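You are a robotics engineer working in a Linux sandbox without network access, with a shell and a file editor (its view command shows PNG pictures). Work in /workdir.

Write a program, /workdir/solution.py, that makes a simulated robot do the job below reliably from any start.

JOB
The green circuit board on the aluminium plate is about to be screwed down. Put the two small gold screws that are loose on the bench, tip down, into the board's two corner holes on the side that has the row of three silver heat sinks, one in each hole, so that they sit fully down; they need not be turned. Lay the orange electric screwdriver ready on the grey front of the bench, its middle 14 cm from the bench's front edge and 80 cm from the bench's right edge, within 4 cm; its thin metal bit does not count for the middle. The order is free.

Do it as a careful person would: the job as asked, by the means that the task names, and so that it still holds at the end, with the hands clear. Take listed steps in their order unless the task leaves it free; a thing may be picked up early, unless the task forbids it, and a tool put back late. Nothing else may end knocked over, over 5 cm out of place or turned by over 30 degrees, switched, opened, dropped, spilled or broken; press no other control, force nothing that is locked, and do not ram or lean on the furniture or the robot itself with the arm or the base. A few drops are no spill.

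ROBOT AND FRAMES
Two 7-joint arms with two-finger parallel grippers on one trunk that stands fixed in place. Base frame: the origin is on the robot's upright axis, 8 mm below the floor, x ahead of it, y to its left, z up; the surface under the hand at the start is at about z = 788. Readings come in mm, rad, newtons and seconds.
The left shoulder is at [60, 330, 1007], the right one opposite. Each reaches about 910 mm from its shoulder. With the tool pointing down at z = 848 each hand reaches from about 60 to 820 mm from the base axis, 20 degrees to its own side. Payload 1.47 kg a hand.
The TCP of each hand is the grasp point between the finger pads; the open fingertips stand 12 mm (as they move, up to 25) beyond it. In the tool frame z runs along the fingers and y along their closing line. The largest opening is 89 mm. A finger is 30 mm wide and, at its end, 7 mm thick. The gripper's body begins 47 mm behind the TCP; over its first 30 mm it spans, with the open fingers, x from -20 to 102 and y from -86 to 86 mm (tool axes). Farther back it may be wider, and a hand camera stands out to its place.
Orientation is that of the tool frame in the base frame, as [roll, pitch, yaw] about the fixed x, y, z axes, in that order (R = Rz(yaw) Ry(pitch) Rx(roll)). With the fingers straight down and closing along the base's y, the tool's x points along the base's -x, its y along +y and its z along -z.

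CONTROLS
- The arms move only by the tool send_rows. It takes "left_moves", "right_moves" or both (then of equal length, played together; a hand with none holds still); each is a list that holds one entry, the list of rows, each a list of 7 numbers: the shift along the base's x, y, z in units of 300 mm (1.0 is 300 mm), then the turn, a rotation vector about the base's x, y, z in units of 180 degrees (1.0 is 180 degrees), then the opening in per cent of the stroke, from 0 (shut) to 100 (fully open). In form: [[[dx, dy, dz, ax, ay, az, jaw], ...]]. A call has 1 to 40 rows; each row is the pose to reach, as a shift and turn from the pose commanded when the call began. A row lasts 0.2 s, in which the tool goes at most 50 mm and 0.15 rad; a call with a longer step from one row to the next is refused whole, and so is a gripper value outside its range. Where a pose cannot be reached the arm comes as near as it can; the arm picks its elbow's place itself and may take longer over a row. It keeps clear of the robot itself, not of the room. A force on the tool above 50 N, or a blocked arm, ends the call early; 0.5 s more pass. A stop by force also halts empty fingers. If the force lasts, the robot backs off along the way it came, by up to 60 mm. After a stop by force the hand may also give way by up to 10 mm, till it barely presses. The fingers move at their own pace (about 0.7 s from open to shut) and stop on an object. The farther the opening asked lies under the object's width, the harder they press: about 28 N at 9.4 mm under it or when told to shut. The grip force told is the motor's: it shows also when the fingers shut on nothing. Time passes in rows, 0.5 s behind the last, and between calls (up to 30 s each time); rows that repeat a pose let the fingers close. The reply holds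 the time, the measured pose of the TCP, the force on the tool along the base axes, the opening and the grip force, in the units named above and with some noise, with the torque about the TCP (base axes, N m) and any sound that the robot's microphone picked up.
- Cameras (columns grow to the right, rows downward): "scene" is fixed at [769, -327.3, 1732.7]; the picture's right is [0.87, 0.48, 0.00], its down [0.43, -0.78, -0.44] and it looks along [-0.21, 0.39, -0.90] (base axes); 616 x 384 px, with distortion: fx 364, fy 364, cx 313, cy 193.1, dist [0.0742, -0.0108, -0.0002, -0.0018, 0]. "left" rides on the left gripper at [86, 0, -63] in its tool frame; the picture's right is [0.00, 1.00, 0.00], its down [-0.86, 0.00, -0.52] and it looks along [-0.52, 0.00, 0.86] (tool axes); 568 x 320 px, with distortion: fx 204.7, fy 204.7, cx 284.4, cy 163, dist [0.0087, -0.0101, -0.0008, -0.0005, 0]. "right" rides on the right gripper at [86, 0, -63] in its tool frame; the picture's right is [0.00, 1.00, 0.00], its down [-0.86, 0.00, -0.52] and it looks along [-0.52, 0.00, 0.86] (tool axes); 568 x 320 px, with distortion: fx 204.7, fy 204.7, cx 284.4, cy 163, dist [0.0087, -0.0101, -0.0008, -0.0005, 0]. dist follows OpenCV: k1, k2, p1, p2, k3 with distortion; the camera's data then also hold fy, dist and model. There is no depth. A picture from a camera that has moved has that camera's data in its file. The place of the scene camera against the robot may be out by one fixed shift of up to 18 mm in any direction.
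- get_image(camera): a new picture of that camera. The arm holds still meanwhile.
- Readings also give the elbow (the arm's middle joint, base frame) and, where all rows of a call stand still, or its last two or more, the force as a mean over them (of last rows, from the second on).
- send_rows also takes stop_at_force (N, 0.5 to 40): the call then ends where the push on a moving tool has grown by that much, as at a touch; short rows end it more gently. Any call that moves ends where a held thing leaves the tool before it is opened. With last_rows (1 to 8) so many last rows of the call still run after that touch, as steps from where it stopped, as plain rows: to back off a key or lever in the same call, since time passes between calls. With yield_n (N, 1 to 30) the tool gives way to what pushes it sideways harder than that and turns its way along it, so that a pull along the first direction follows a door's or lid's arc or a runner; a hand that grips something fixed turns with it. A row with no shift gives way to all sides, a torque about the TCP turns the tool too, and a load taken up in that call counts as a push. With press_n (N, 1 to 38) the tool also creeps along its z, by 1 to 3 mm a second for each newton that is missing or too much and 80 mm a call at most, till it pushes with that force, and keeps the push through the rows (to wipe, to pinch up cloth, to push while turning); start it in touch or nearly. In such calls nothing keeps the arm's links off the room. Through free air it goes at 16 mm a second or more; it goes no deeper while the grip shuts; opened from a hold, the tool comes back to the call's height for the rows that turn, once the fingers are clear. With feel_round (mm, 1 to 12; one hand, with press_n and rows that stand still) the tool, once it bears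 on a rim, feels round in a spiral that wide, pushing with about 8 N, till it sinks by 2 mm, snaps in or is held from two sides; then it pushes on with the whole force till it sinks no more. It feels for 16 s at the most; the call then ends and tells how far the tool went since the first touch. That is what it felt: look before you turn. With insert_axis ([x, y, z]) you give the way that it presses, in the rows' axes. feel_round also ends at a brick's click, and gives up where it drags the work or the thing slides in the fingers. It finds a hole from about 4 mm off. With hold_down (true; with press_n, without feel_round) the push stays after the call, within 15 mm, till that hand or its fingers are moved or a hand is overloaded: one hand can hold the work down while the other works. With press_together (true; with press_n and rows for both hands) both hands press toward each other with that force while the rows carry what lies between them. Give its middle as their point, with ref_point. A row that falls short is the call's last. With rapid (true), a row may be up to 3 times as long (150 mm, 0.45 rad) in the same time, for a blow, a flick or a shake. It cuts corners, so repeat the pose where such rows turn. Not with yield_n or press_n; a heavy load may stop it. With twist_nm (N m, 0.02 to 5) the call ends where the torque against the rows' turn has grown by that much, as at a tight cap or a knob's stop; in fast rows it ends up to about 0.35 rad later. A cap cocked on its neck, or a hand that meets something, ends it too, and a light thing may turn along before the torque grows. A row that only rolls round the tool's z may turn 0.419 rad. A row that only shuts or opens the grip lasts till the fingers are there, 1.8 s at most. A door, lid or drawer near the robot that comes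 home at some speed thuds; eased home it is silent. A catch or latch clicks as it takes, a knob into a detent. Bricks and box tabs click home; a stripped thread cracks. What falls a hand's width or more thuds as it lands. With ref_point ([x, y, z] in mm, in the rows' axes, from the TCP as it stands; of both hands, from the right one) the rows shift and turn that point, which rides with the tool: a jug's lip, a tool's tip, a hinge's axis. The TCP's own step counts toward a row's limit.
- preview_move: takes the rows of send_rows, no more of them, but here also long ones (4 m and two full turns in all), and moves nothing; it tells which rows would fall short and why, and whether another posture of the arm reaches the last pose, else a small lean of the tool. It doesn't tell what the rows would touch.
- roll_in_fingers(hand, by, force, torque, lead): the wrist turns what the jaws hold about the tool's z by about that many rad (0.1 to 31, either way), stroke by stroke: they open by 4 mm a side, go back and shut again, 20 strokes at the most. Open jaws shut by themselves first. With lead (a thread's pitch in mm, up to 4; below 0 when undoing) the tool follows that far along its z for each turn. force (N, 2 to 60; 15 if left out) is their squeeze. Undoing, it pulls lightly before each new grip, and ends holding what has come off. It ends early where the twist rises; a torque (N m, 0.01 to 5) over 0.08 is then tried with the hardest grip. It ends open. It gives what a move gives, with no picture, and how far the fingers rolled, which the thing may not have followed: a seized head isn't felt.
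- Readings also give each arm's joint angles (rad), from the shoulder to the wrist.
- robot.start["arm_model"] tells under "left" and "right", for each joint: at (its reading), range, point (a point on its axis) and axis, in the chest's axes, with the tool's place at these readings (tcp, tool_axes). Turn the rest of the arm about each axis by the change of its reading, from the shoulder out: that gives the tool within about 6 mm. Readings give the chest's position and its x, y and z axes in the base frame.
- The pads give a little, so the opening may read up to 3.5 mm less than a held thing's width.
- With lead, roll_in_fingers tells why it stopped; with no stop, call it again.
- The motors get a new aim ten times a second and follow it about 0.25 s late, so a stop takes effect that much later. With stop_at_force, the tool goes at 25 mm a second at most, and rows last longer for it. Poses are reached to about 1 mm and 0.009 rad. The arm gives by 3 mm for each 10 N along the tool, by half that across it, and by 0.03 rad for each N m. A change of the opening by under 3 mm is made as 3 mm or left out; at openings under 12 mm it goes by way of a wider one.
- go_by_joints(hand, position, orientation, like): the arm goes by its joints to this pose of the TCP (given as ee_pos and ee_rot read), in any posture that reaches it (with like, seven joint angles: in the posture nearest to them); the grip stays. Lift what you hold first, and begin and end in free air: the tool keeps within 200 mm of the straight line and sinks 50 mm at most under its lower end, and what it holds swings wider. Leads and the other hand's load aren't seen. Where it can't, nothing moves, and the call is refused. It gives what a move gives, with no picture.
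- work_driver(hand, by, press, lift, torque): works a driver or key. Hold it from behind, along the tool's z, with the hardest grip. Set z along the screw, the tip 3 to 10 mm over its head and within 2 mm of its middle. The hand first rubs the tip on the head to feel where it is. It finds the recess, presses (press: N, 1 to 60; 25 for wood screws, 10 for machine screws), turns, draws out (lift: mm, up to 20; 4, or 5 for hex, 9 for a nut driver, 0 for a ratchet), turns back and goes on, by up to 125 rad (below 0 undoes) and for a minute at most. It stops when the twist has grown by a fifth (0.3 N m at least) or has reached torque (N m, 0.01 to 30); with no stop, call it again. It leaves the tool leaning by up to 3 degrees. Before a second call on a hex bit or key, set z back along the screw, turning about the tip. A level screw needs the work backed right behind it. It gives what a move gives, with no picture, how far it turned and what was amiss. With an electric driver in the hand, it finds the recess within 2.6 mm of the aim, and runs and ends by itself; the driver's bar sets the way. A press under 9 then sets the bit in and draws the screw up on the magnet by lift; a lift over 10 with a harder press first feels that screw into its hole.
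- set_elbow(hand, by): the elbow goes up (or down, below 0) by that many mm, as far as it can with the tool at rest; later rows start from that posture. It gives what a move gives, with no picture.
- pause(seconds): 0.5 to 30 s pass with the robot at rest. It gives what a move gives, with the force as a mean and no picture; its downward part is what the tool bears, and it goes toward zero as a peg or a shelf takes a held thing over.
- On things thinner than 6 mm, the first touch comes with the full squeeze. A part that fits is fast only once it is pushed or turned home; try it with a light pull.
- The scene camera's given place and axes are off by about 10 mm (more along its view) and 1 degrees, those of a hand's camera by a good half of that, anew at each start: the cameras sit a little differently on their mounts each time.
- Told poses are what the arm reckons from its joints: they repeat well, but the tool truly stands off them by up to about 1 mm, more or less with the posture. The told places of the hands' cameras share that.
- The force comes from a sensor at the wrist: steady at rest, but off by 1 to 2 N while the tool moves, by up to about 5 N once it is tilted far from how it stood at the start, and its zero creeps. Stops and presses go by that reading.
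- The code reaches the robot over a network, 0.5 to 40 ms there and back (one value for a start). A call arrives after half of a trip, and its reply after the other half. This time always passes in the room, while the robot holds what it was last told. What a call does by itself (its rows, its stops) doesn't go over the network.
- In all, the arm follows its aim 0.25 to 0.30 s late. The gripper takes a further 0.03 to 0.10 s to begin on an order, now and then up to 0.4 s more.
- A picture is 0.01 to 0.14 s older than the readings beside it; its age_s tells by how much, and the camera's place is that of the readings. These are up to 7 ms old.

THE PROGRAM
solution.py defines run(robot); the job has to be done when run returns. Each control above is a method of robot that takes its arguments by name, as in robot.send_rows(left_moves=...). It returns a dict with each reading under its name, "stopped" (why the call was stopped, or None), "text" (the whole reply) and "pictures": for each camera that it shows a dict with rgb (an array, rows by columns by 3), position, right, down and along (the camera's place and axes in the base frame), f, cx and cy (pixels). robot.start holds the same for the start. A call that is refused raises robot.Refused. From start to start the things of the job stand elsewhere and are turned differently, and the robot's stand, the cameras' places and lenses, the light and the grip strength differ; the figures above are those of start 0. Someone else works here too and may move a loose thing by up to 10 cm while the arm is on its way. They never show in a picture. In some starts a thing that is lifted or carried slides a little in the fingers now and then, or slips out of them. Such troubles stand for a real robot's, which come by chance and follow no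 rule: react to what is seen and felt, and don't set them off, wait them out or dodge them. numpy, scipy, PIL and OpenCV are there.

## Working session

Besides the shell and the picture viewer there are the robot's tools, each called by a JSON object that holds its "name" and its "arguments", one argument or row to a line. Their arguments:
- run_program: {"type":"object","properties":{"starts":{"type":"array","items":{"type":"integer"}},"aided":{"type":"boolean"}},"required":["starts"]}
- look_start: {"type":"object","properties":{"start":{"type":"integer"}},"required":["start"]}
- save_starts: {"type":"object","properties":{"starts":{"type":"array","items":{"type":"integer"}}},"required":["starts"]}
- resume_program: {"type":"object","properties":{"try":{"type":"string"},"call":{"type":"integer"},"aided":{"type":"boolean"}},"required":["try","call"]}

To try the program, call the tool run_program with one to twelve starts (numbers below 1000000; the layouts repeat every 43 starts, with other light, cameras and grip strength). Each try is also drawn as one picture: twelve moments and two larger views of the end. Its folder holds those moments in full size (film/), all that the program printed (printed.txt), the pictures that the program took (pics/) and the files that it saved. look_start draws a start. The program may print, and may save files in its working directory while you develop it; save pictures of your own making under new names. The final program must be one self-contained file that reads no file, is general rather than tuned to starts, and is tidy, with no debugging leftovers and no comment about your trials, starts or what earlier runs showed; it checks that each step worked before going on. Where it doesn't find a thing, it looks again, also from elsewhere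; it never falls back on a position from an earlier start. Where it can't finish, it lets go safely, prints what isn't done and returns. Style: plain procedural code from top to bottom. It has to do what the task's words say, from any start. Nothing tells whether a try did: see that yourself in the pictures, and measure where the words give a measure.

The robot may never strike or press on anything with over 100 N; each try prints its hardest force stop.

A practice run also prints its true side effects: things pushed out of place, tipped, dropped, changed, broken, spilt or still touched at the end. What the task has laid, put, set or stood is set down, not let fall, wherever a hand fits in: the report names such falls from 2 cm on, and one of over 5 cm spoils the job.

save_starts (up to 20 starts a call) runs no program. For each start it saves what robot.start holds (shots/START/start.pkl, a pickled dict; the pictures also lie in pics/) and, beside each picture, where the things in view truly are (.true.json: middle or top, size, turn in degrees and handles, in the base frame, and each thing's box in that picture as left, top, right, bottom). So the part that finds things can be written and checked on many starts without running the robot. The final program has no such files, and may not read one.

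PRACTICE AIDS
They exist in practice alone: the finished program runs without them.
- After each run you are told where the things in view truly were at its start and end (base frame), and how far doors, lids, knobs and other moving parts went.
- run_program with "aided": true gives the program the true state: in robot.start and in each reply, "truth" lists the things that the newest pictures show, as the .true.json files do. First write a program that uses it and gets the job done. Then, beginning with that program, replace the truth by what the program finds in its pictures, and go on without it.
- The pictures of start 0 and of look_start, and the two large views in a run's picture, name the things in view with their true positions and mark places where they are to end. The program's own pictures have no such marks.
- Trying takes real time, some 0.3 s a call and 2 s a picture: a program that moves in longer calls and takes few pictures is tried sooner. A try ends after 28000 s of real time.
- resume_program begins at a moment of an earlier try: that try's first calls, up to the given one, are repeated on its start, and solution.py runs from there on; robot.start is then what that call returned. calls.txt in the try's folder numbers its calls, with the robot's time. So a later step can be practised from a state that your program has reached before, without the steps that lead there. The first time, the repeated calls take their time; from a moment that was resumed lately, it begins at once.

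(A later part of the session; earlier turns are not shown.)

View /workdir/tmp/m.png

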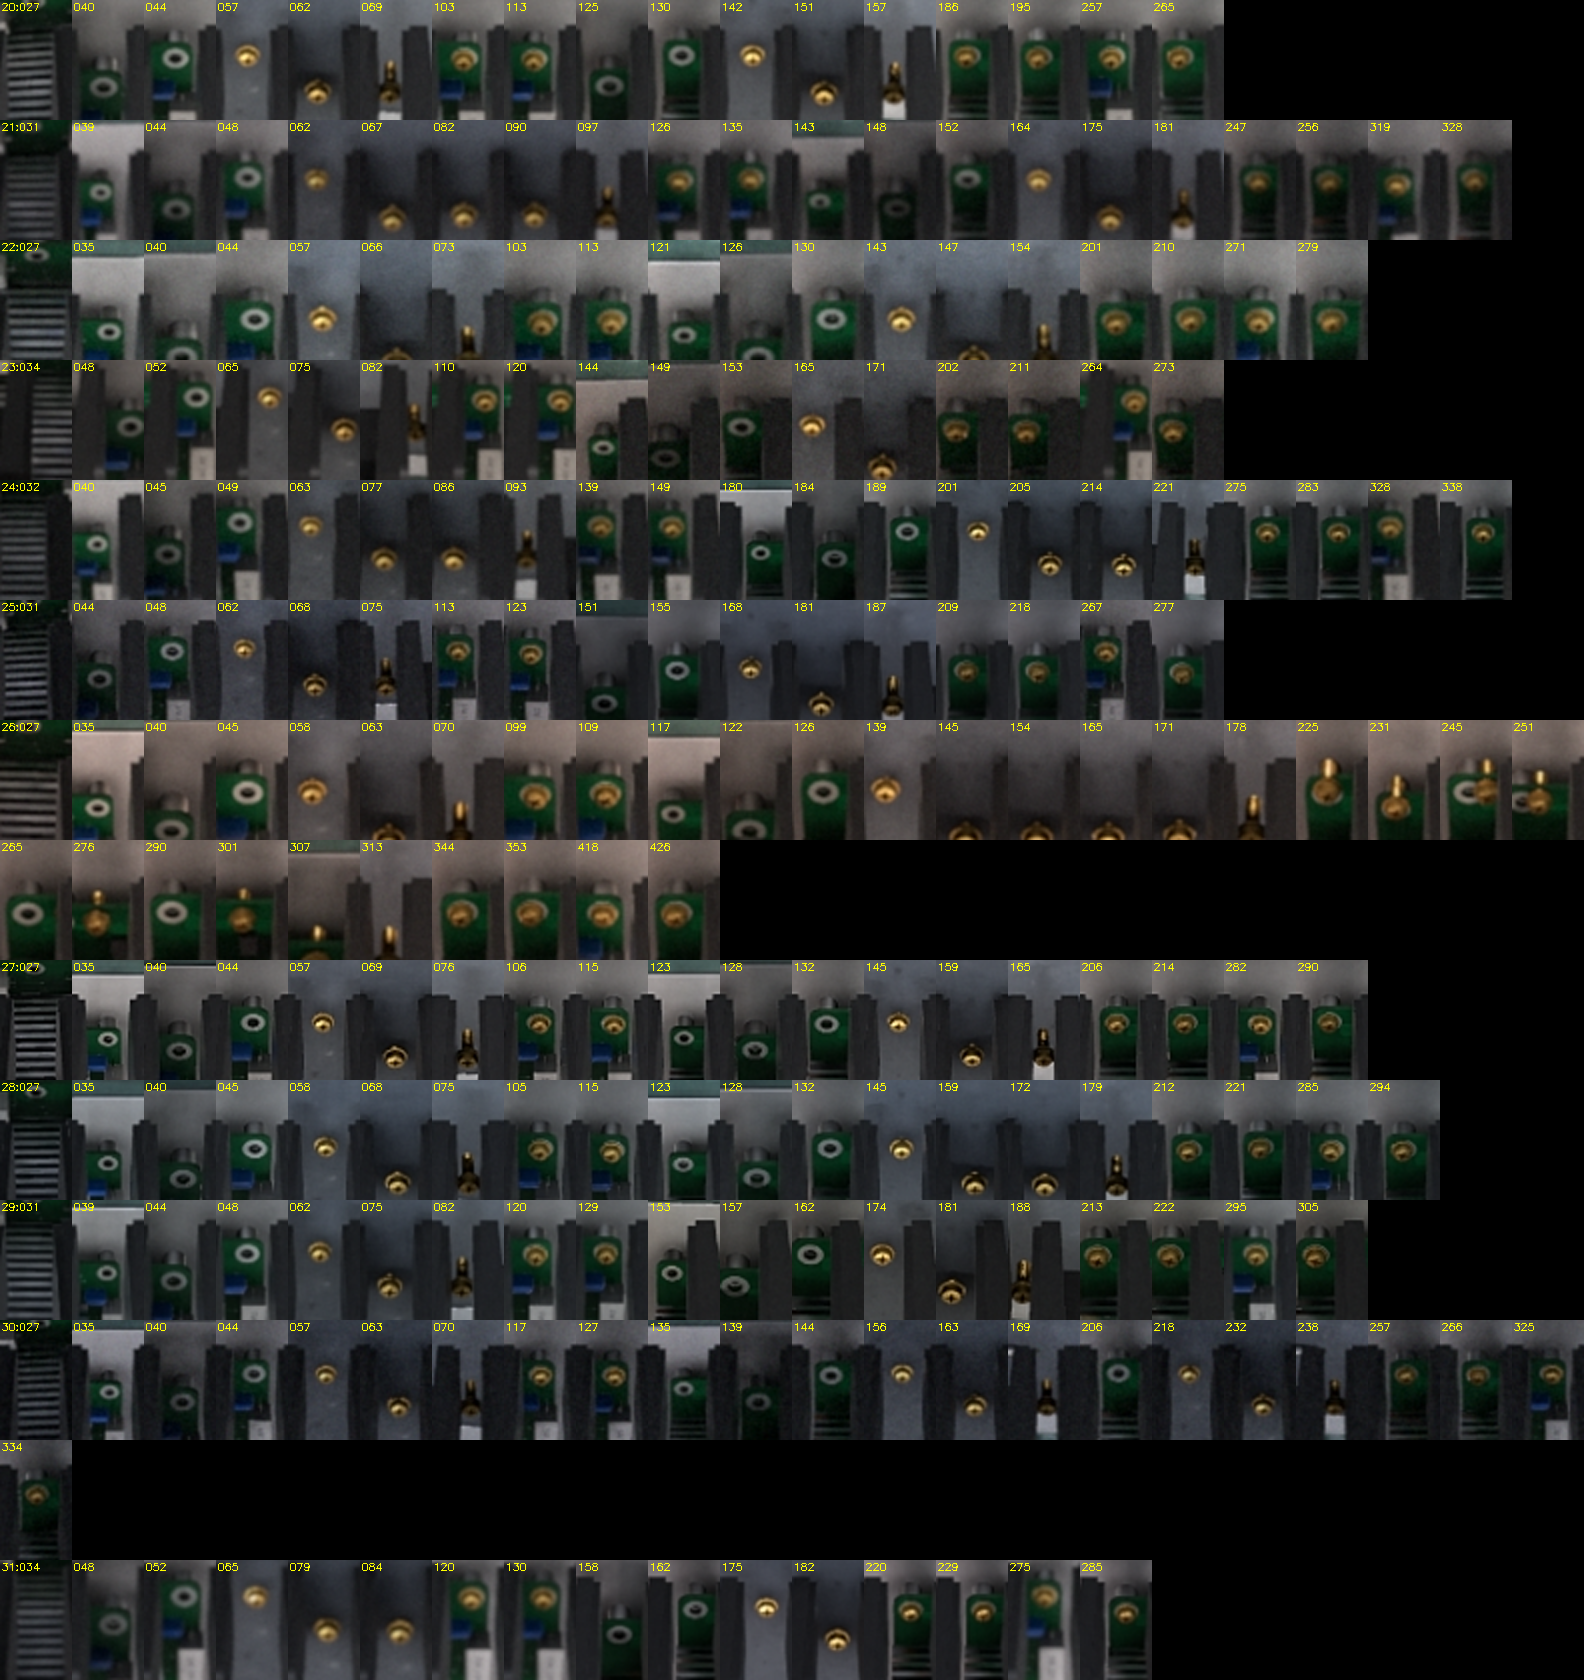

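```bash
cd /workdir && md5sum solution.py tmp/final_051.py && wc -l solution.py && sed -n 1,430p solution.py
```

```text
e85c9ab3495018e81109315f3f0468d2  solution.py
e85c9ab3495018e81109315f3f0468d2  tmp/final_051.py
850 solution.py
"""Put the two loose screws into the board's corner holes and lay the electric driver ready.

Lengths are in mm and angles in rad, in the base frame unless a name or comment says otherwise.
"""
from types import SimpleNamespace

import cv2
import numpy as np
from scipy import ndimage
from scipy.optimize import least_squares
from scipy.spatial.transform import Rotation
from scipy.stats import siegelslopes

# The robot
SIDE = {"left": 1, "right": -1}
UP = np.array([0.0, 0.0, 1.0])
SHOULDER_X, SHOULDER_Y = 60.0, 330.0
ELBOW_OUT = [-1.2, 0.8, 1.6, 2.0, -0.8, 1.2, -2.2]  # leaves shoulder and wrist room to turn
REACH = 705.0            # level distance from the shoulder with the tool upright
WRIST_TO_TIPS = 272.0
OPEN, NARROW, SHUT = 100, 15, 0  # openings in per cent
FORK = 7.1               # leaves a gap a little under the width of a screw's washer
TIPS = 24.7              # fingertips beyond the TCP when nearly shut
TIPS_OPEN = 12.0
TCP = np.zeros(3)
PINCH = np.array([-10.0, 0.0, TIPS])  # near the fingers' far edge, to keep off the heat sinks
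EDGE_PINCH = np.array([-13.5, 0.0, TIPS])  # for a screw on or against the board
ROUGH_BENCH_Z = 785.0    # only for aiming the first pictures

# The things
CORNERS = {"left": 0, "right": 2}  # their places in the board's row of three holes
HOLE_SPAN = 167.0        # between the corner holes
PLATE_HEIGHT = 2.0       # the aluminium plate over the bench
BOARD_HEIGHT = 10.5      # the holes' solder rings over the bench
RIM = 1.5                # fingertips that rest on the board, over the rings
SINK_HEIGHT = 56.0       # the heat sinks' tops over the board
HEAD_HEIGHT = 0.8        # where a standing screw's gold patch appears, over its seat
SHANK = 8.0              # a held screw's tip beyond the fingertips
ON_RIM = 3.3             # so far off the hole's middle, the rim carries a screw's washer
FORK_HEIGHT = 2.1        # fingertips that guide a screw's head, over the board
SEATED = 3.0             # the head of a screw that is fully down stands less high over the board
DRIVER_RADIUS = 22.0
ORANGE_TO_MIDDLE = 42.0  # from the middle of the orange housing to that of the whole driver
GRIP_TO_MIDDLE = 12.0    # keeps the fingers behind the driver's trigger
FROM_FRONT, FROM_RIGHT = 140.0, 800.0  # the driver's place, from the bench's edges

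TRIES = 7                # rounds of looking and acting for each part of the job


# ---------------------------------------------------------------- camera geometry
# A picture carries "fix": the shift from the camera's told place to its true one.

def heading(yaw):
    return np.array([np.cos(yaw), np.sin(yaw), 0.0])


def level_axes(yaw):
    return Rotation.from_euler("z", yaw).as_matrix()


def board_yaw(holes):
    across = holes[0] - holes[2]
    return np.arctan2(-across[0], across[1])


def camera_pose(pic):
    axes = np.column_stack([pic["right"], pic["down"], pic["along"]])
    return pic["position"] + axes @ pic["fix"], axes


def project(pic, points):
    """Pixels of base-frame points; far outside the picture where the lens can't see them."""
    centre, axes = camera_pose(pic)
    local = (np.asarray(points, float) - centre) @ axes
    depth = np.maximum(local[..., 2], 1e-3)
    x, y = local[..., 0] / depth, local[..., 1] / depth
    k1, k2, p1, p2, k3 = pic["dist"]
    r2 = x * x + y * y
    gain = 1 + r2 * (k1 + r2 * (k2 + r2 * k3))
    u = pic["cx"] + pic["f"] * (x * gain + 2 * p1 * x * y + p2 * (r2 + 2 * x * x))
    v = pic["cy"] + pic["fy"] * (y * gain + p1 * (r2 + 2 * y * y) + 2 * p2 * x * y)
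    return np.where((r2 < 3.5)[..., None], np.stack([u, v], -1), -1000.0)


def on_plane(pic, pixels, point, normal=UP):
    """Where the rays through the pixels meet a plane."""
    centre, axes = camera_pose(pic)
    matrix = np.array([[pic["f"], 0, pic["cx"]], [0, pic["fy"], pic["cy"]], [0, 0, 1]])
    pixels = np.asarray(pixels, float)
    flat = cv2.undistortPoints(pixels.reshape(-1, 1, 2), matrix, np.array(pic["dist"], float))
    rays = np.insert(flat.reshape(pixels.shape), 2, 1.0, axis=-1) @ axes.T
    return centre + rays * ((point - centre) @ normal / (rays @ normal))[..., None]


def plan_view(pic, centre, yaw, half_x, half_y, step):
    """The picture laid on a level plane: colours, base-frame points and their pixels."""
    xs = np.arange(-round(half_x / step), round(half_x / step) + 1) * step
    ys = np.arange(-round(half_y / step), round(half_y / step) + 1) * step
    grid = np.stack(np.broadcast_arrays(xs[:, None], ys[None, :], 0.0), -1)
    points = centre + grid @ level_axes(yaw).T
    pixels = project(pic, points).astype(np.float32)
    return cv2.remap(pic["colour"], pixels, None, cv2.INTER_CUBIC).clip(0), points, pixels


def log_ratio(colour, a, b):
    return np.log((colour[..., a] + 8) / (colour[..., b] + 8))


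def blobs(mask):
    """The connected parts of a mask as index pairs, largest first."""
    labels, _ = ndimage.label(mask, np.ones((3, 3)))
    return sorted(ndimage.value_indices(labels, ignore_value=0).values(), key=lambda b: -len(b[0]))


def morph(mask, operation, size):
    disc = cv2.getStructuringElement(cv2.MORPH_ELLIPSE, (size, size))
    return cv2.morphologyEx(mask.astype(np.uint8), operation, disc) > 0


# ---------------------------------------------------------------- finding things in a picture

def grey_balance(pic):
    """Channel gains that make the bench front, which fills the picture's top, neutral."""
    grey = np.median(pic["rgb"][:120, 150:-150].reshape(-1, 3), axis=0)
    return (grey.mean() / grey).astype(np.float32)


def see_fingertips(pic):
    """The pixel in the middle of each finger's near end edge, against the plain bench."""
    grey = pic["colour"].mean(2)
    top, left = 155, 120
    window = grey[top:245, left:-left]
    dark, light = np.percentile(window, 2), np.median(window)
    parts = [b for b in blobs(window < dark + 0.4 * (light - dark)) if b[0].max() == len(window) - 1]
    tips = []
    for rows, cols in parts[:2]:
        row, col = top + rows.min(), left + round(cols[rows <= rows.min() + 1].mean())
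        strip = grey[row - 5:row + 5, col - 2:col + 3].mean(1)
        light, dark = strip[:2].mean(), strip[-2:].mean()
        if light - dark < 10:
            return None
        v = row + 4.5 - ((light - strip) / (light - dark)).sum()
        line = cv2.getRectSubPix(grey, (21, 1), (float(col), float(v + 1.2)))[0]
        weight = np.clip((light - line) / (light - dark) - 0.25, 1e-6, 0.5)
        tips.append((col + np.average(np.arange(-10, 11), weights=weight), v))
    return np.array(sorted(tips)) if len(tips) == 2 else None


def see_board(pic, z):
    """Roughly the middle of the near edge of the largest circuit-board green patch."""
    colour, points, _ = plan_view(pic, [*(pic["position"][:2] + [200, 0]), z], 0, 260, 450, 2)
    green = (log_ratio(colour, 1, 0) > 0.65) & (log_ratio(colour, 1, 2) > 0.3)
    for part in blobs(morph(green, cv2.MORPH_DILATE, 25)):
        patch = points[part][green[part]]
        edge = patch[patch[:, 0] < np.percentile(patch[:, 0], 2) + 30]
        low, high = np.percentile(edge[:, 1], [1, 99])
        if len(patch) > 200 and 110 < high - low < 240:
            return np.array([np.median(edge[:, 0]), (low + high) / 2, z])
    return None


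def ring_match(colour, step):
    """How much each place of a plan view looks like a hole in its bright solder ring."""
    reach = round(4.8 / step)
    radius = np.hypot(*np.mgrid[-reach:reach + 1, -reach:reach + 1]) * step
    ring = cv2.GaussianBlur(((radius > 2) & (radius < 4)).astype(np.float32), (0, 0), 0.5 / step)
    score = cv2.matchTemplate(colour[..., 0].copy(), ring, cv2.TM_CCOEFF_NORMED,
                              mask=(radius < 4.8).astype(np.float32))
    return np.pad(np.where(np.abs(score) <= 1, score, 0), reach)


def see_hole_row(pic, near):
    """The left, middle and right hole along an edge of the board; their span gives their distance."""
    step = 0.5
    colour, points, _ = plan_view(pic, near, 0, 70, 150, step)
    score = ring_match(colour, step)
    green = cv2.blur((log_ratio(colour, 1, 0) > 0.4).astype(np.float32), (31, 31))
    peaks = (score == ndimage.maximum_filter(score, 13)) & (score > 0.55) & (green > 0.15)
    filled = see_screws(pic, near[2])
    places, scores = np.vstack([points[peaks], *filled]), np.append(score[peaks], [0.5] * len(filled))
    centre, _ = camera_pose(pic)
    best, row = 0, None
    for i, j in np.argwhere(places[:, None, 1] - places[None, :, 1] > 0.7 * HOLE_SPAN):
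        off_middle = np.linalg.norm(places - (places[i] + places[j]) / 2, axis=1)
        trio = [i, off_middle.argmin(), j]
        span = np.linalg.norm(places[i] - places[j])
        if abs(span / HOLE_SPAN - 1) < 0.2 and off_middle.min() < 2.5 and scores[trio].sum() > best:
            best, row = scores[trio].sum(), centre + (places[trio] - centre) * HOLE_SPAN / span
    return row


def count_heat_sinks(pic, holes):
    """How many bright blocks stand side by side right behind a row of holes."""
    yaw = board_yaw(holes)
    colour, _, _ = plan_view(pic, holes[1] + 35 * heading(yaw) + SINK_HEIGHT * UP, yaw, 6, 90, 1)
    brightness = np.median(colour.min(2), axis=0, keepdims=True)
    return sum(len(cols) > 25 for _, cols in blobs(brightness > 0.85 * np.median(brightness)))


def see_hole(pic, near, within):
    """The middle of an empty hole that lies within some mm of a point, at that point's height."""
    step = 0.1
    colour, points, _ = plan_view(pic, near, 0, within + 4.8, within + 4.8, step)
    score = ring_match(colour, step)
    best = np.unravel_index(score.argmax(), score.shape)
    if score[best] < 0.55 or np.abs(points[best] - near).max() > within - step:
        return None
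    return points[best].copy()


def goldness(pic):
    """How much yellower each pixel is than its surroundings."""
    warm = log_ratio(pic["colour"], 0, 2)
    coded = np.clip(warm * 60 + 128, 0, 255).astype(np.uint8)
    return warm - ((cv2.medianBlur(coded, 61) - 127.5) / 60).clip(-0.1)


def gold_patches(pic, z):
    """The screw-sized gold patches: middle at a height, pixels, and the area of other gold nearby."""
    gold = goldness(pic)
    centre, axes = camera_pose(pic)
    golden = np.argwhere(gold > 0.28)
    for rows, cols in blobs(gold > 0.28):
        if len(rows) < 6:
            break
        peak = np.percentile(gold[rows, cols], 90)
        core = gold[rows, cols] > 0.45 * min(peak, 1.0)
        rows, cols = rows[core], cols[core]
        point = on_plane(pic, [cols.mean(), rows.mean()], z * UP)
        mm = (point - centre) @ axes[:, 2] / pic["f"]
        red, green, blue = pic["colour"][rows, cols].mean(0)
        yellow = peak > 0.35 and green - blue > 0.35 * (red - blue)
        if yellow and 0 < mm < 2 and 15 < len(rows) * mm * mm < 130:
            away = np.linalg.norm(golden - [rows.mean(), cols.mean()], axis=1) * mm
            yield point, (cols, rows), np.sum((away > 12) & (away < 22)) * mm * mm


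def see_screws(pic, z):
    """The screws that lie by themselves, unlike those in the bins."""
    return [point for point, _, other_gold in gold_patches(pic, z) if other_gold < 35]


def see_screw(pic, near, within):
    """The screw that stands within some mm of a point."""
    for point, _, _ in gold_patches(pic, near[2]):
        if np.linalg.norm(point - near) < within:
            return point
    return None


def see_shank(pic, screw):
    """Whether a screw shows its shank. One that stands tip down shows only its round head."""
    _, pixels, _ = min(gold_patches(pic, screw[2]), key=lambda patch: np.linalg.norm(patch[0] - screw))
    short, long = np.sqrt(np.linalg.eigvalsh(np.cov(pixels)))
    return long > 1.5 * short


def see_slide(pic, grip, axes):
    """How far a screw in the gap between the fingers has slid from where it was gripped."""
    pixels = np.argwhere(goldness(pic) > 0.35)[:, ::-1]
    pixels = pixels[np.all(np.abs(pixels - project(pic, grip)) < [6, 20], axis=1)]
    if len(pixels) < 30:
        return np.inf
    head = on_plane(pic, pixels, grip + 2 * axes[:, 2], axes[:, 2])
    return abs(np.percentile((head - grip) @ axes[:, 0], [3, 97]).mean())


def see_driver(pic, bench_z):
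    """The driver's middle and the yaw in which its bit points, away from the orange housing."""
    step = 1.5
    centre, axes = camera_pose(pic)
    under = np.array([*(centre + 200 * axes[:, 2])[:2], bench_z + DRIVER_RADIUS])
    colour, points, _ = plan_view(pic, under, 0, 400, 400, step)
    redness, yellowness = log_ratio(colour, 0, 1), log_ratio(colour, 1, 2)
    orange = (redness > 0.25) & (yellowness > 0.25 * redness) & (yellowness < 1.1 * redness)
    for rows, cols in blobs(orange & (redness > 0.4)):
        if len(rows) * step * step < 1500:
            break
        hull = cv2.convexHull(np.column_stack([cols, rows]).astype(np.int32))
        patch = points[cv2.fillConvexPoly(np.zeros(orange.shape, np.uint8), hull, 1) > 0]
        along = np.append(np.linalg.eigh(np.cov(patch[:, :2].T))[1][:, 1], 0)
        frame = np.column_stack([along, np.cross(UP, along), UP])
        low, high = np.percentile(patch @ frame, [0.5, 99.5], axis=0)
        length, width, _ = high - low
        if not (110 < length < 170 and 35 < width < 85):
            continue
        middle = frame @ (low + high) / 2
        ahead, aside, _ = ((points[redness > 0.25] - middle) @ frame).T
        grip_rings = (np.abs(aside) < 20) & (np.abs(np.abs(ahead) - length / 2 - 45) < 35)
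        vote = np.sign(ahead[grip_rings]).sum()
        if abs(vote) * step * step > 60:
            along = along * np.sign(vote)
            return middle + ORANGE_TO_MIDDLE * along, np.arctan2(along[1], along[0])
    return None


def see_bench_corner(pics, bench_z):
    """The front right corner and the yaw of the bench, from the blue-green sheet that ends there."""
    step = 3
    sheet, seen = False, False
    for pic in pics:
        colour, points, pixels = plan_view(pic, [400, -600, bench_z], 0, 400, 750, step)
        u, v = pixels[..., 0], pixels[..., 1]
        beside_fingers = (v < 185) | (np.abs(u - pic["cx"]) > 220)
        clear = (u > 2) & (u < pic["rgb"].shape[1] - 3) & (v > 2) & (v < 280) & beside_fingers
        smooth = cv2.blur(colour, (3, 3))
        teal = ((log_ratio(smooth, 1, 0) > 0.1) & (log_ratio(smooth, 2, 0) > 0.1)
                & (np.abs(log_ratio(smooth, 2, 1)) < 0.14))
        sheet, seen = sheet | (teal & clear), seen | clear
    parts = blobs(morph(morph(sheet, cv2.MORPH_CLOSE, 5), cv2.MORPH_OPEN, 9))
    if not parts:
        return None
    rows, cols = parts[0]
    seen = morph(seen, cv2.MORPH_ERODE, 11)
    front = [(rows[cols == c].min(), c) for c in np.unique(cols)]
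    right = [(r, cols[rows == r].min()) for r in np.unique(rows)]
    front, right = (np.array([points[cell] for cell in edge if seen[cell]]) for edge in (front, right))
    if len(front) * step < 400 or len(right) * step < 150:
        return None
    yaw = -np.arctan(siegelslopes(front[:, 0], front[:, 1])[0])
    depth, side = (front @ level_axes(yaw))[:, 0], (right @ level_axes(yaw))[:, 1]
    corner = np.array([np.median(depth), np.median(side), bench_z])
    on_front, on_right = np.abs(depth - corner[0]) < 10, np.abs(side - corner[1]) < 12
    if on_front.sum() * step < 350 or on_right.sum() * step < 150:
        return None
    return level_axes(yaw) @ corner, yaw


# ---------------------------------------------------------------- moving and looking
# "bot" holds the robot, its newest readings and all that has been measured so far.

def tool_axes(yaw, lean=0.0):
    """Fingers down with the camera looking along yaw; lean tips the fingers that way too."""
    return Rotation.from_euler("yz", [np.pi - lean, yaw]).as_matrix()


def pose(bot, hand):
    axes = Rotation.from_euler("xyz", bot.now[hand + "_ee_rot"]).as_matrix()
    return np.array(bot.now[hand + "_ee_pos"], float), axes


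def where(bot, hand, spot):
    """The base-frame place of a spot that is given in the tool frame."""
    tcp, axes = pose(bot, hand)
    return tcp + np.asarray(spot) @ axes.T


def from_shoulder(hand, point):
    """Level distance and direction of a point from a shoulder."""
    x, y = point[0] - SHOULDER_X, point[1] - SIDE[hand] * SHOULDER_Y
    return np.hypot(x, y), np.arctan2(y, x)


def within_reach(hand, point):
    distance, direction = from_shoulder(hand, point)
    return point - max(0.0, distance - REACH + 60) * heading(direction)


def play(bot, hand, shifts, turns=0.0, **options):
    shifts = np.asarray(shifts, float)
    jaws = np.full(len(shifts), bot.jaw[hand])
    rows = np.column_stack([shifts / 300, np.broadcast_to(turns, shifts.shape) / np.pi, jaws])
    bot.now = bot.robot.send_rows(**{hand + "_moves": [rows.tolist()]}, **options)


def move(bot, hand, point, axes=None, spot=TCP, pace=40.0, **options):
    """Bring a spot of the tool to a point in a straight line, at pace mm a row."""
    for _ in range(3):
        tcp, now = pose(bot, hand)
        axes = now if axes is None else axes
        shift, turn = point - axes @ spot - tcp, Rotation.from_matrix(axes @ now.T).as_rotvec()
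        count = min(40, 1 + int(max(np.linalg.norm(shift), 330 * np.linalg.norm(turn)) / pace))
        part = np.arange(1, count + 1)[:, None] / count
        play(bot, hand, part * shift, part * turn, **options)
        if bot.now["stopped"]:
            raise RuntimeError(f"the {hand} hand was stopped: {bot.now['stopped']}")
        if np.linalg.norm(where(bot, hand, spot) - point) < 4:
            return
    raise RuntimeError(f"the {hand} hand can't reach {np.round(point)}")


def rise(bot, hand, by, pace=40.0):
    move(bot, hand, pose(bot, hand)[0] + by * UP, pace=pace)


def settle(bot, hand, point, spot):
    """Bring a spot exactly over a point. The arm ignores tiny steps, so each is made as a hop."""
    for _ in range(8):
        error = point - where(bot, hand, spot)
        if np.linalg.norm(error[:2]) < 0.25 and abs(error[2]) < 1:
            return
        play(bot, hand, 0.6 * error + np.outer([3, 3, 3, 0, 0, 0], UP))


def creep(bot, hand, shift, pace, force):
    """Shift the tool slowly and stop at a force; tells whether it met something."""
    count = min(40, int(np.ceil(np.linalg.norm(shift) / pace)))
    play(bot, hand, np.outer(np.arange(1, count + 1) / count, shift), stop_at_force=force)
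    return bot.now["stopped"] is not None


def touch_down(bot, hand, depth, pace=1.0, force=3.0):
    return creep(bot, hand, depth * pose(bot, hand)[1][:, 2], pace, force)


def set_jaw(bot, hand, opening):
    bot.jaw[hand] = opening
    play(bot, hand, np.zeros((3, 3)))
    return bot.now[hand + "_width"]


def swing(bot, hand, point, axes):
    """Back away from the bench, then go a long way through free air and arrive with the elbow out."""
    tcp, _ = pose(bot, hand)
    if tcp[2] < bot.bench_z + 160:
        rise(bot, hand, 25, pace=10)
        move(bot, hand, np.array([0.8 * tcp[0] + 80, tcp[1], bot.bench_z + 180]))
    point, angles = np.asarray(point, float), Rotation.from_matrix(axes).as_euler("xyz")
    try:
        bot.now = bot.robot.go_by_joints(hand=hand, position=point.tolist(),
                                         orientation=angles.tolist(), like=ELBOW_OUT)
    except bot.robot.Refused:
        move(bot, hand, point, axes)
    if bot.now["stopped"]:
        raise RuntimeError(f"the {hand} hand was stopped: {bot.now['stopped']}")


def make_room(bot, for_hand=None):
    """Take every other hand out of the way, to its own side."""
    for hand in sorted(SIDE, key=lambda hand: -SIDE[hand] * pose(bot, hand)[0][1]):
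```

```bash
cd /workdir && sed -n 430,860p solution.py
```

```text
    for hand in sorted(SIDE, key=lambda hand: -SIDE[hand] * pose(bot, hand)[0][1]):
        rest = [330, SIDE[hand] * 450, bot.bench_z + 275]
        if hand != for_hand and np.linalg.norm(pose(bot, hand)[0] - rest) > 30:
            swing(bot, hand, rest, tool_axes(SIDE[hand] * 0.8))


def let_go(bot):
    """Set down whatever a hand holds, and open the fingers."""
    for hand in SIDE:
        if bot.jaw[hand] < NARROW:
            width = set_jaw(bot, hand, bot.jaw[hand])
            if width > 2:
                touch_down(bot, hand, max(10, pose(bot, hand)[0][2] - bot.bench_z - 15))
            set_jaw(bot, hand, NARROW if width < 10 else OPEN)


def look(bot, hand):
    """A picture from a hand's camera, once the arm has come to rest."""
    bot.now = bot.robot.pause(seconds=0.6)
    pic = dict(bot.robot.get_image(camera=hand)["pictures"][hand])
    if hand not in bot.gain:
        bot.gain[hand] = grey_balance(pic)
    pic.update(fix=bot.fix.get(hand, np.zeros(3)), colour=pic["rgb"] * bot.gain[hand])
    return pic


def find_board(bot, hand):
    for x, y in ((420, 100), (480, -20), (480, 220), (380, 0)):
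        swing(bot, hand, [x, y, bot.bench_z + 215], tool_axes(0, 0.2))
        board = see_board(look(bot, hand), bot.bench_z + BOARD_HEIGHT)
        if board is not None:
            return board
    raise RuntimeError("the circuit board is nowhere to be seen")


def pixel_errors(fix, sightings):
    return np.ravel([project({**pic, "fix": fix}, points) - seen for pic, points, seen in sightings])


def locate_camera(bot, hand, over):
    """Find how far a camera sits off its told place, from the fingertips seen against bare bench."""
    swing(bot, hand, over + 200 * UP, tool_axes(0))
    for back, aside in ((0, 0), (30, 40), (60, -40), (20, 80)):
        move(bot, hand, over + [-back, aside, 100])
        sightings = []
        for opening, tips in ((OPEN, TIPS_OPEN), (NARROW, TIPS)):
            half = set_jaw(bot, hand, opening) / 2 + 4.5
            pic = look(bot, hand)
            corners = where(bot, hand, [[15, -half, tips], [15, half, tips]])
            sightings.append((pic, corners, see_fingertips(pic)))
        if all(seen is not None for _, _, seen in sightings):
            fit = least_squares(pixel_errors, np.zeros(3), args=(sightings,))
            if np.abs(fit.fun).max() < 2.5:
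                bot.fix[hand] = fit.x
                return
    raise RuntimeError(f"the {hand} camera doesn't show the fingertips clearly")


def take_hand(bot, hand):
    """Make a hand ready to work alone."""
    make_room(bot, hand)
    if hand not in bot.fix:
        locate_camera(bot, hand, within_reach(hand, find_board(bot, hand) - [180, 0, BOARD_HEIGHT]))


# ---------------------------------------------------------------- the screws

def find_holes(bot, hand):
    """The row of holes before the three heat sinks, first from high up and then from close by."""
    middle = find_board(bot, hand)
    for height, lean, sinks_in_view in ((130, 0.5, True), (60, 0.35, False)):
        for back, aside in ((30, 0), (45, 25), (35, -25)):
            move(bot, hand, middle + [-back, aside, height], tool_axes(0, lean))
            pic = look(bot, hand)
            holes = see_hole_row(pic, middle)
            if holes is not None and (not sinks_in_view or count_heat_sinks(pic, holes) == 3):
                break
        else:
            raise RuntimeError("no row of holes is to be seen before three heat sinks")
        middle = holes[1]
    bot.bench_z = middle[2] - BOARD_HEIGHT
    return holes


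def follow_hole(bot, pic, place, within):
    """A hole's place anew. Where it is gone, the whole row will be sought again."""
    for see, height in ((see_hole, 0), (see_screw, RIM + HEAD_HEIGHT)):
        seen = see(pic, place + height * UP, within)
        if seen is not None:
            return seen - height * UP
    bot.row, bot.holes = None, {}
    raise RuntimeError("the hole isn't where it was seen")


def measure_hole(bot, corner):
    """The exact place of a hole, seen between the fingertips while they rest on the board."""
    if bot.row is None:
        take_hand(bot, "left")
        bot.row = find_holes(bot, "left")
    place, yaw = bot.row[CORNERS[corner]], board_yaw(bot.row)
    hand = min(SIDE, key=lambda hand: max(REACH - 30, from_shoulder(hand, place)[0]))
    distance, direction = from_shoulder(hand, place)
    axes = tool_axes(yaw, lean=max(0.0, distance - REACH) / (WRIST_TO_TIPS * np.cos(direction - yaw)))
    take_hand(bot, hand)
    swing(bot, hand, place + [-120, 0, 170], axes)
    set_jaw(bot, hand, NARROW)
    move(bot, hand, place, axes, PINCH + [-30, 0, 35])
    place = follow_hole(bot, look(bot, hand), place, 12)
    move(bot, hand, place, axes, PINCH + [-1, 0, 10], pace=10)
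    if not touch_down(bot, hand, 16):
        raise RuntimeError("the fingers didn't find the board beside the hole")
    pic = look(bot, hand)
    place[2] = where(bot, hand, PINCH + [5, 0, 0])[2] - RIM
    rise(bot, hand, 10)
    place = follow_hole(bot, pic, place, 8)
    bot.bench_z = place[2] - BOARD_HEIGHT
    return SimpleNamespace(hand=hand, place=place, axes=axes, seated=None,
                           side=SIDE[corner], inward=-SIDE[corner] * axes[:, 1])


def from_row(bot, point):
    """How far a point lies beyond the row of holes, and to the left of its middle."""
    return ((point - bot.row[1]) @ level_axes(board_yaw(bot.row)))[:2]


def choose_screw(bot, hole, pic):
    """Of the loose screws in a picture, the one at a hole, else the one farthest to its side."""
    loose = []
    for screw in see_screws(pic, hole.place[2] + RIM + HEAD_HEIGHT):
        ahead, aside = from_row(bot, screw)
        if np.hypot(ahead, aside + hole.side * HOLE_SPAN / 2) < 15:
            continue  # it belongs to the other corner
        if ahead < -11 or abs(aside) > HOLE_SPAN / 2 + 8:
            ground = bot.bench_z + (PLATE_HEIGHT if ahead > -45 else 0)
            screw = on_plane(pic, project(pic, screw), (ground + HEAD_HEIGHT) * UP)
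            ahead, aside = from_row(bot, screw)
        if -380 < ahead < 11 and -250 < aside < 310:
            loose.append((np.linalg.norm(screw - hole.place) < 15, aside * hole.side, screw))
    return max(loose, key=lambda entry: entry[:2])[2] if loose else None


def find_screw(bot, hole):
    hand, yaw = hole.hand, board_yaw(bot.row)
    for ahead, aside in ((-150, 50), (-70, 130), (-70, -70), (-240, 150), (-240, -70)):
        over = bot.row[1] + level_axes(yaw) @ [ahead, aside, 170]
        swing(bot, hand, within_reach(hand, over), tool_axes(yaw))
        screw = choose_screw(bot, hole, look(bot, hand))
        if screw is not None:
            return screw
    raise RuntimeError("no loose screw is to be seen")


def follow_screw(pic, screw, within):
    screw = see_screw(pic, screw, within)
    if screw is None:
        raise RuntimeError("the screw isn't where it was seen")
    return screw


def topple_screw(bot, hand, screw):
    """Push a screw that isn't tip down and tip it over, so that it may come to rest on its washer."""
    way = -np.sign(from_row(bot, screw)[1]) * pose(bot, hand)[1][:, 1]
    touch_down(bot, hand, 25)
    for shift in (1.2 * UP, 6 * way, 6 * way + 7 * UP):
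        creep(bot, hand, shift, 0.4, 4)


def pinch_screw(bot, hand, screw, axes, spot):
    """Pinch a screw by its washer, with the fingertips on the ground. Gives the grip's spot."""
    move(bot, hand, screw + 65 * UP, axes, spot)
    screw = follow_screw(look(bot, hand), screw, 20)
    if creep(bot, hand, screw + 15 * UP - where(bot, hand, spot), 4, 4):
        raise RuntimeError("something is in the way of the fingers")
    pic = look(bot, hand)
    screw = follow_screw(pic, screw, 8)
    if see_shank(pic, screw):
        topple_screw(bot, hand, screw)
        raise RuntimeError("the screw isn't tip down")
    for height in [15] + [3.5] * 5:
        move(bot, hand, screw + height * UP, axes, spot, pace=5)
        settle(bot, hand, screw + height * UP, spot)
        if not touch_down(bot, hand, height + 6, 0.7) or where(bot, hand, spot)[2] > screw[2] + 5:
            raise RuntimeError("the fingers found no ground beside the screw")
        screw[2] = where(bot, hand, spot)[2] + HEAD_HEIGHT
        screw = follow_screw(look(bot, hand), screw, 6)
        tcp, now = pose(bot, hand)
        x, y, _ = (screw - tcp) @ now
        if abs(x - spot[0]) < 1.2 and abs(y) < 0.35:
            break
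    set_jaw(bot, hand, SHUT)
    rise(bot, hand, 12, pace=3)
    if not 6 < bot.now[hand + "_width"] < 8:
        raise RuntimeError("the fingers got no hold of the screw")
    return np.array([x, 0, TIPS])


def withdraw_screw(bot, hole):
    """Take a screw back over the bare place that the hand's first one left, to let it go there."""
    hand, upright = hole.hand, tool_axes(board_yaw(bot.row))
    rise(bot, hand, max(0, hole.place[2] + 17 - where(bot, hand, PINCH)[2]), pace=2)
    move(bot, hand, hole.place, upright, PINCH + [-110, 0, 30], pace=10)
    move(bot, hand, bot.bare[hand] + 35 * UP, upright, PINCH, pace=10)


def fetch_screw(bot, hole, screw):
    """Bring a loose screw before a hole. Gives the grip's spot."""
    hand, upright = hole.hand, tool_axes(board_yaw(bot.row))
    if from_row(bot, screw)[0] < -20:
        grip = pinch_screw(bot, hand, screw, upright, PINCH)
    else:
        grip = pinch_screw(bot, hand, screw, hole.axes, EDGE_PINCH)
    bot.bare.setdefault(hand, screw)
    rise(bot, hand, 28)
    move(bot, hand, hole.place, upright, grip + [-110, 0, 30], pace=20)
    if see_slide(look(bot, hand), where(bot, hand, grip), upright) > 2:
        withdraw_screw(bot, hole)
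        raise RuntimeError("the screw slid in the fingers")
    return grip


def stand_screw(bot, hole, grip):
    """Lower the screw till its washer rests on the hole's inner rim, with the fingers on the board."""
    hand, rim = hole.hand, hole.place + ON_RIM * hole.inward
    move(bot, hand, rim, hole.axes, grip + [-15, 0, SHANK + 14], pace=20)
    move(bot, hand, rim, hole.axes, grip + [0, 0, SHANK + 4], pace=5)
    for height in [SHANK + 2] + [RIM + 3] * 7:
        settle(bot, hand, rim, grip + [0, 0, height])
        touched = touch_down(bot, hand, height + 3, 0.7)
        miss = where(bot, hand, grip) - rim - RIM * UP
        if np.abs(miss[:2]).max() < 0.35:
            break
    if bot.now[hand + "_width"] < 6:
        raise RuntimeError("the screw slipped out of the fingers")
    if not touched or np.abs(miss).max() > 2.5:
        withdraw_screw(bot, hole)
        raise RuntimeError("the screw didn't come down on the board")


def guide(bot, hole, inward, height, force):
    """Creep the fingertips to a place by the hole. Gives the height over the board that they reach."""
    point = hole.place + inward * hole.inward + (RIM + height) * UP
    creep(bot, hole.hand, point - where(bot, hole.hand, PINCH), 0.3, force)
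    return where(bot, hole.hand, PINCH)[2] - hole.place[2] - RIM


def seat_screw(bot, hole):
    """Let go, and guide the screw down under fingers too close together to let it jump out."""
    hand = hole.hand
    washer = bot.now[hand + "_width"]
    set_jaw(bot, hand, NARROW)
    move(bot, hand, hole.place + ON_RIM * hole.inward + (RIM + 7) * UP, hole.axes, PINCH, pace=3)
    for _ in range(40):
        if 0.5 < washer - set_jaw(bot, hand, FORK) < 1.15:
            break
        set_jaw(bot, hand, NARROW)
    else:
        raise RuntimeError("the fingers don't stop at the gap that guides the screw")
    guide(bot, hole, ON_RIM, FORK_HEIGHT, 2)
    for sweep in [(-0.6, 0)] + [(1, -1, 0)] * 5:
        for inward in sweep:
            guide(bot, hole, inward, FORK_HEIGHT, 6)
        if guide(bot, hole, 0, -1, 2) < 0.8:
            break
    if bot.now[hand + "_width"] > washer - 0.15:
        withdraw_screw(bot, hole)
        raise RuntimeError("the screw got wedged between the fingers")
    set_jaw(bot, hand, NARROW)
    rise(bot, hand, 12, pace=3)


def feel_head(bot, hole):
    """How high the screw's head stands over the board, under a light press of the shut fingers."""
    set_jaw(bot, hole.hand, SHUT)
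    move(bot, hole.hand, hole.place, hole.axes, PINCH + [0, 0, RIM + 8], pace=3)
    touch_down(bot, hole.hand, 10, 0.5, force=4)
    height = where(bot, hole.hand, PINCH)[2] - hole.place[2] - RIM
    rise(bot, hole.hand, 10, pace=3)
    set_jaw(bot, hole.hand, NARROW)
    return height


def tend_hole(bot, corner):
    """True where a screw is seen and felt to be fully down in a corner hole; else puts one in."""
    if corner not in bot.holes:
        bot.holes[corner] = measure_hole(bot, corner)
    hole = bot.holes[corner]
    hand = hole.hand
    if np.linalg.norm(where(bot, hand, PINCH) - hole.place - 12 * UP) > 6:
        take_hand(bot, hand)
        swing(bot, hand, hole.place + [-120, 0, 170], hole.axes)
        set_jaw(bot, hand, NARROW)
        move(bot, hand, hole.place, hole.axes, PINCH + [-30, 0, 35])
    move(bot, hand, hole.place, hole.axes, PINCH + [0, 0, 14], pace=20)
    pic = look(bot, hand)
    screw = see_screw(pic, hole.place, 4)
    if screw is not None:
        if hole.seated is not None and np.linalg.norm(screw - hole.seated) < 1:
            return True
        if feel_head(bot, hole) < SEATED:
            hole.seated = screw
            return False
    screw = choose_screw(bot, hole, pic)
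    if screw is None:
        if see_hole(pic, hole.place, 3) is None:
            del bot.holes[corner]
            raise RuntimeError("neither the hole nor a screw is where the hole was")
        screw = find_screw(bot, hole)
    stand_screw(bot, hole, fetch_screw(bot, hole, screw))
    seat_screw(bot, hole)
    return False


# ---------------------------------------------------------------- the driver

def find_driver_place(bot):
    """Where the driver's middle belongs, measured from the bench's corner, and the bench's yaw."""
    for x in (430, 350, 500):
        pics = []
        for y in (-200, -480, -750):
            swing(bot, "right", [x, y, bot.bench_z + 290], tool_axes(-np.pi / 2, 0.15))
            pics.append(look(bot, "right"))
        found = see_bench_corner(pics, bot.bench_z)
        if found is not None:
            corner, yaw = found
            return corner + level_axes(yaw) @ [FROM_FRONT, FROM_RIGHT, DRIVER_RADIUS], yaw
    raise RuntimeError("the bench's front right corner is nowhere to be seen")


def find_driver(bot, around):
    views = (120, -60, -1.2), (0, 40, -1.5), (200, -200, -0.8), (60, -260, -1.5), (120, 120, -1.0)
    for ahead, aside, yaw in views:
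        swing(bot, "right", around + [ahead, aside, 220], tool_axes(yaw))
        found = see_driver(look(bot, "right"), bot.bench_z)
        if found is not None:
            return found
    raise RuntimeError("the electric driver is nowhere to be seen")


def follow_driver(bot, middle, yaw):
    """Hover along the driver, with the camera over its middle, till it is seen right there."""
    for _ in range(4):
        move(bot, "right", middle, tool_axes(yaw + np.pi), spot=[40, 0, 130])
        found = see_driver(look(bot, "right"), bot.bench_z)
        if found is None:
            break
        if np.linalg.norm(found[0] - middle) < 15 and heading(yaw) @ heading(found[1]) > 0.99:
            return found
        middle, yaw = found
    raise RuntimeError("the driver isn't where it was seen")


def tend_driver(bot):
    """True where the driver is seen in its place; else lays it there, along the front edge."""
    hand = "right"
    take_hand(bot, hand)
    if bot.driver_place is None:
        bot.driver_place = find_driver_place(bot)
    place, bench_yaw = bot.driver_place
    middle, yaw = find_driver(bot, place)
    set_jaw(bot, hand, OPEN)
    middle, yaw = follow_driver(bot, middle, yaw)
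    if np.linalg.norm(middle - place) < 15:
        return True

    grip = np.array([GRIP_TO_MIDDLE, 0, 6])  # the driver's middle in the tool frame
    move(bot, hand, middle + 55 * UP, tool_axes(yaw + np.pi), grip)
    found = see_driver(look(bot, hand), bot.bench_z)
    if found is None or np.any(np.abs((found[0] - middle) @ level_axes(yaw)) > [20, 8, 1]):
        raise RuntimeError("the driver isn't where it was seen")
    move(bot, hand, middle + 30 * UP, spot=grip)
    if touch_down(bot, hand, 30, pace=4, force=6):
        raise RuntimeError("the fingers met something beside the driver")
    if not 33 < set_jaw(bot, hand, SHUT) < 52:
        raise RuntimeError("the fingers got no hold of the driver")

    rise(bot, hand, 14, pace=4)
    ahead = heading(bench_yaw)
    clear_of_board = middle - max(0.0, (middle - place) @ ahead - 50) * ahead
    for point, axes in ((clear_of_board, None), (place, tool_axes(bench_yaw - np.pi / 2))):
        move(bot, hand, point + 14 * UP, axes, grip, pace=15, stop_at_force=5)  # stops at a slip or snag
    touch_down(bot, hand, 18, force=8)
    set_jaw(bot, hand, OPEN)
    rise(bot, hand, 50, pace=10)
    middle, _ = follow_driver(bot, place, bench_yaw + np.pi / 2)
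    return np.linalg.norm(middle - place) < 15


# ---------------------------------------------------------------- the job

def clear_hands(bot):
    make_room(bot)
    return True


def see_through(bot, tend, *arguments):
    """Repeat a part of the job till it is seen to be done. Gives None then, else what was amiss."""
    for _ in range(TRIES):
        try:
            if tend(bot, *arguments):
                return None
            trouble = "it wasn't seen to be in place"
        except (RuntimeError, bot.robot.Refused) as error:
            trouble = str(error)
            let_go(bot)
    return trouble


def run(robot):
    bot = SimpleNamespace(robot=robot, now=robot.start, jaw=dict.fromkeys(SIDE, OPEN), gain={}, fix={},
                          bench_z=ROUGH_BENCH_Z, row=None, holes={}, bare={}, driver_place=None)
    troubles = {}
    for lap in range(3):  # the later laps check that all still holds, and mend what doesn't
        for corner in CORNERS:
            troubles[f"the screw for the {corner} corner hole"] = see_through(bot, tend_hole, corner)
        troubles["the electric driver"] = see_through(bot, tend_driver)
        if lap > 0 and not any(troubles.values()):
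            break
    troubles["taking the hands clear"] = see_through(bot, clear_hands)
    for name, trouble in troubles.items():
        if trouble:
            print(f"Not done: {name} ({trouble}).")
```

```bash
cd /workdir && ls && ls tmp | head -100 && ls -d */ && for d in $(ls -d tries/* runs/* 2>/dev/null | head -200); do echo -n "$d "; done
```

```text
__pycache__
build.sh
lib0.py
pics
runs
shots
solution.py
src
start0
tmp
vis0.py
X0.pkl
a.py
b.py
cal.pkl
chk.py
chk2.py
chk5.py
chk6.py
closeups.py
common.py
drv.py
e12.py
e13.py
e14.py
e15.py
e16.py
errA.pkl
errB.pkl
erra.pkl
errb.pkl
exp1.py
exp10.py
exp11.py
exp2.py
exp3.py
exp4.py
exp5.py
exp6.py
exp7.py
exp8.py
exp9.py
final_051.py
fing.py
fit.py
fit2.py
ins.pkl
ins.py
kin.py
l2.py
log.py
m.png
m1.png
mk.py
mktab.py
mont.py
o.py
pics.py
q.py
rel.py
s.png
seat.py
seat2.py
st.py
sum.py
tab.py
trh.py
v.py
__pycache__/
pics/
runs/
shots/
src/
start0/
tmp/
runs/002_start0 runs/003_start0 runs/004_start0 runs/005_start0 runs/006_start0 runs/006_start1 runs/006_start10 runs/006_start11 runs/006_start2 runs/006_start3 runs/006_start4 runs/006_start5 runs/006_start6 runs/006_start7 runs/006_start8 runs/006_start9 runs/007_start0 runs/007_start1 runs/007_start2 runs/008_start0 runs/008_start1 runs/008_start11 runs/009_start0 runs/009_start10 runs/009_start11 runs/009_start3 runs/009_start4 runs/009_start5 runs/009_start6 runs/009_start7 runs/009_start8 runs/009_start9 runs/010_start12 runs/010_start13 runs/010_start14 runs/010_start9 runs/011_start14 runs/012_start0 runs/012_start13 runs/012_start14 runs/012_start3 runs/012_start5 runs/012_start9 runs/013_start0 runs/013_start13 runs/013_start14 runs/013_start3 runs/013_start5 runs/013_start9 runs/014_start14 runs/015_start0 runs/015_start9 runs/016_start12 runs/016_start13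 runs/016_start14 runs/016_start15 runs/016_start16 runs/016_start9 runs/017_start0 runs/017_start9 runs/018_start43 runs/018_start44 runs/018_start45 runs/018_start46 runs/018_start47 runs/018_start48 runs/018_start49 runs/018_start50 runs/018_start51 runs/018_start53 runs/018_start54 runs/018_start55 runs/019_start0 runs/019_start16 runs/019_start54 runs/019_start9 runs/020_start0 runs/020_start1 runs/020_start2 runs/020_start4 runs/020_start5 runs/020_start6 runs/021_start0 runs/021_start43 runs/022_start129 runs/022_start138 runs/022_start14 runs/022_start16 runs/022_start172 runs/022_start43 runs/022_start52 runs/022_start57 runs/022_start59 runs/022_start86 runs/022_start9 runs/022_start95 runs/023_start95 runs/024_start102 runs/024_start138 runs/024_start145 runs/024_start16 runs/024_start181 runs/024_start224 runs/024_start267 runs/024_start43 runs/024_start52 runs/024_start86 runs/024_start9 runs/024_start95 runs/025_start138 runs/025_start95 runs/026_start138 runs/026_start16 runs/026_start43 runs/026_start52 runs/026_start9 runs/026_start95 runs/027_start43 runs/027_start46 runs/027_start47 runs/027_start50 runs/027_start51 runs/027_start54 runs/027_start55 runs/027_start56 runs/027_start58 runs/027_start60 runs/027_start61 runs/027_start62 runs/028_start100 runs/028_start131 runs/028_start135 runs/028_start139 runs/028_start143 runs/028_start56 runs/028_start87 runs/028_start88 runs/028_start91 runs/028_start92 runs/028_start96 runs/028_start99 runs/029_start100 runs/030_start143 runs/031_start99 runs/032_start47 runs/033_start139 runs/033_start96 runs/034_start100 runs/035_start100 runs/036_start100 runs/036_start143 runs/036_start172 runs/036_start173 runs/036_start175 runs/036_start179 runs/036_start182 runs/036_start183 runs/036_start186 runs/036_start187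 runs/036_start190 runs/036_start191 runs/037_start215 runs/037_start216 runs/037_start217 runs/037_start218 runs/037_start227 runs/037_start228 runs/037_start229 runs/037_start230 runs/037_start231 runs/037_start232 runs/037_start233 runs/037_start234 runs/038_start43004 runs/038_start43005 runs/038_start43006 runs/038_start43007 runs/038_start43008 runs/038_start43009 runs/038_start43010 runs/038_start43011 runs/038_start86012 runs/038_start86013 runs/038_start86014 runs/038_start86015 runs/039_start43004 runs/040_start43000 runs/040_start43004 runs/040_start43008 runs/040_start43009 runs/040_start43016 runs/040_start43017 runs/040_start43018 runs/040_start43019 runs/040_start88 runs/040_start91 runs/041_start43016 runs/042_start234 runs/043_start86012 runs/044_start232 
```

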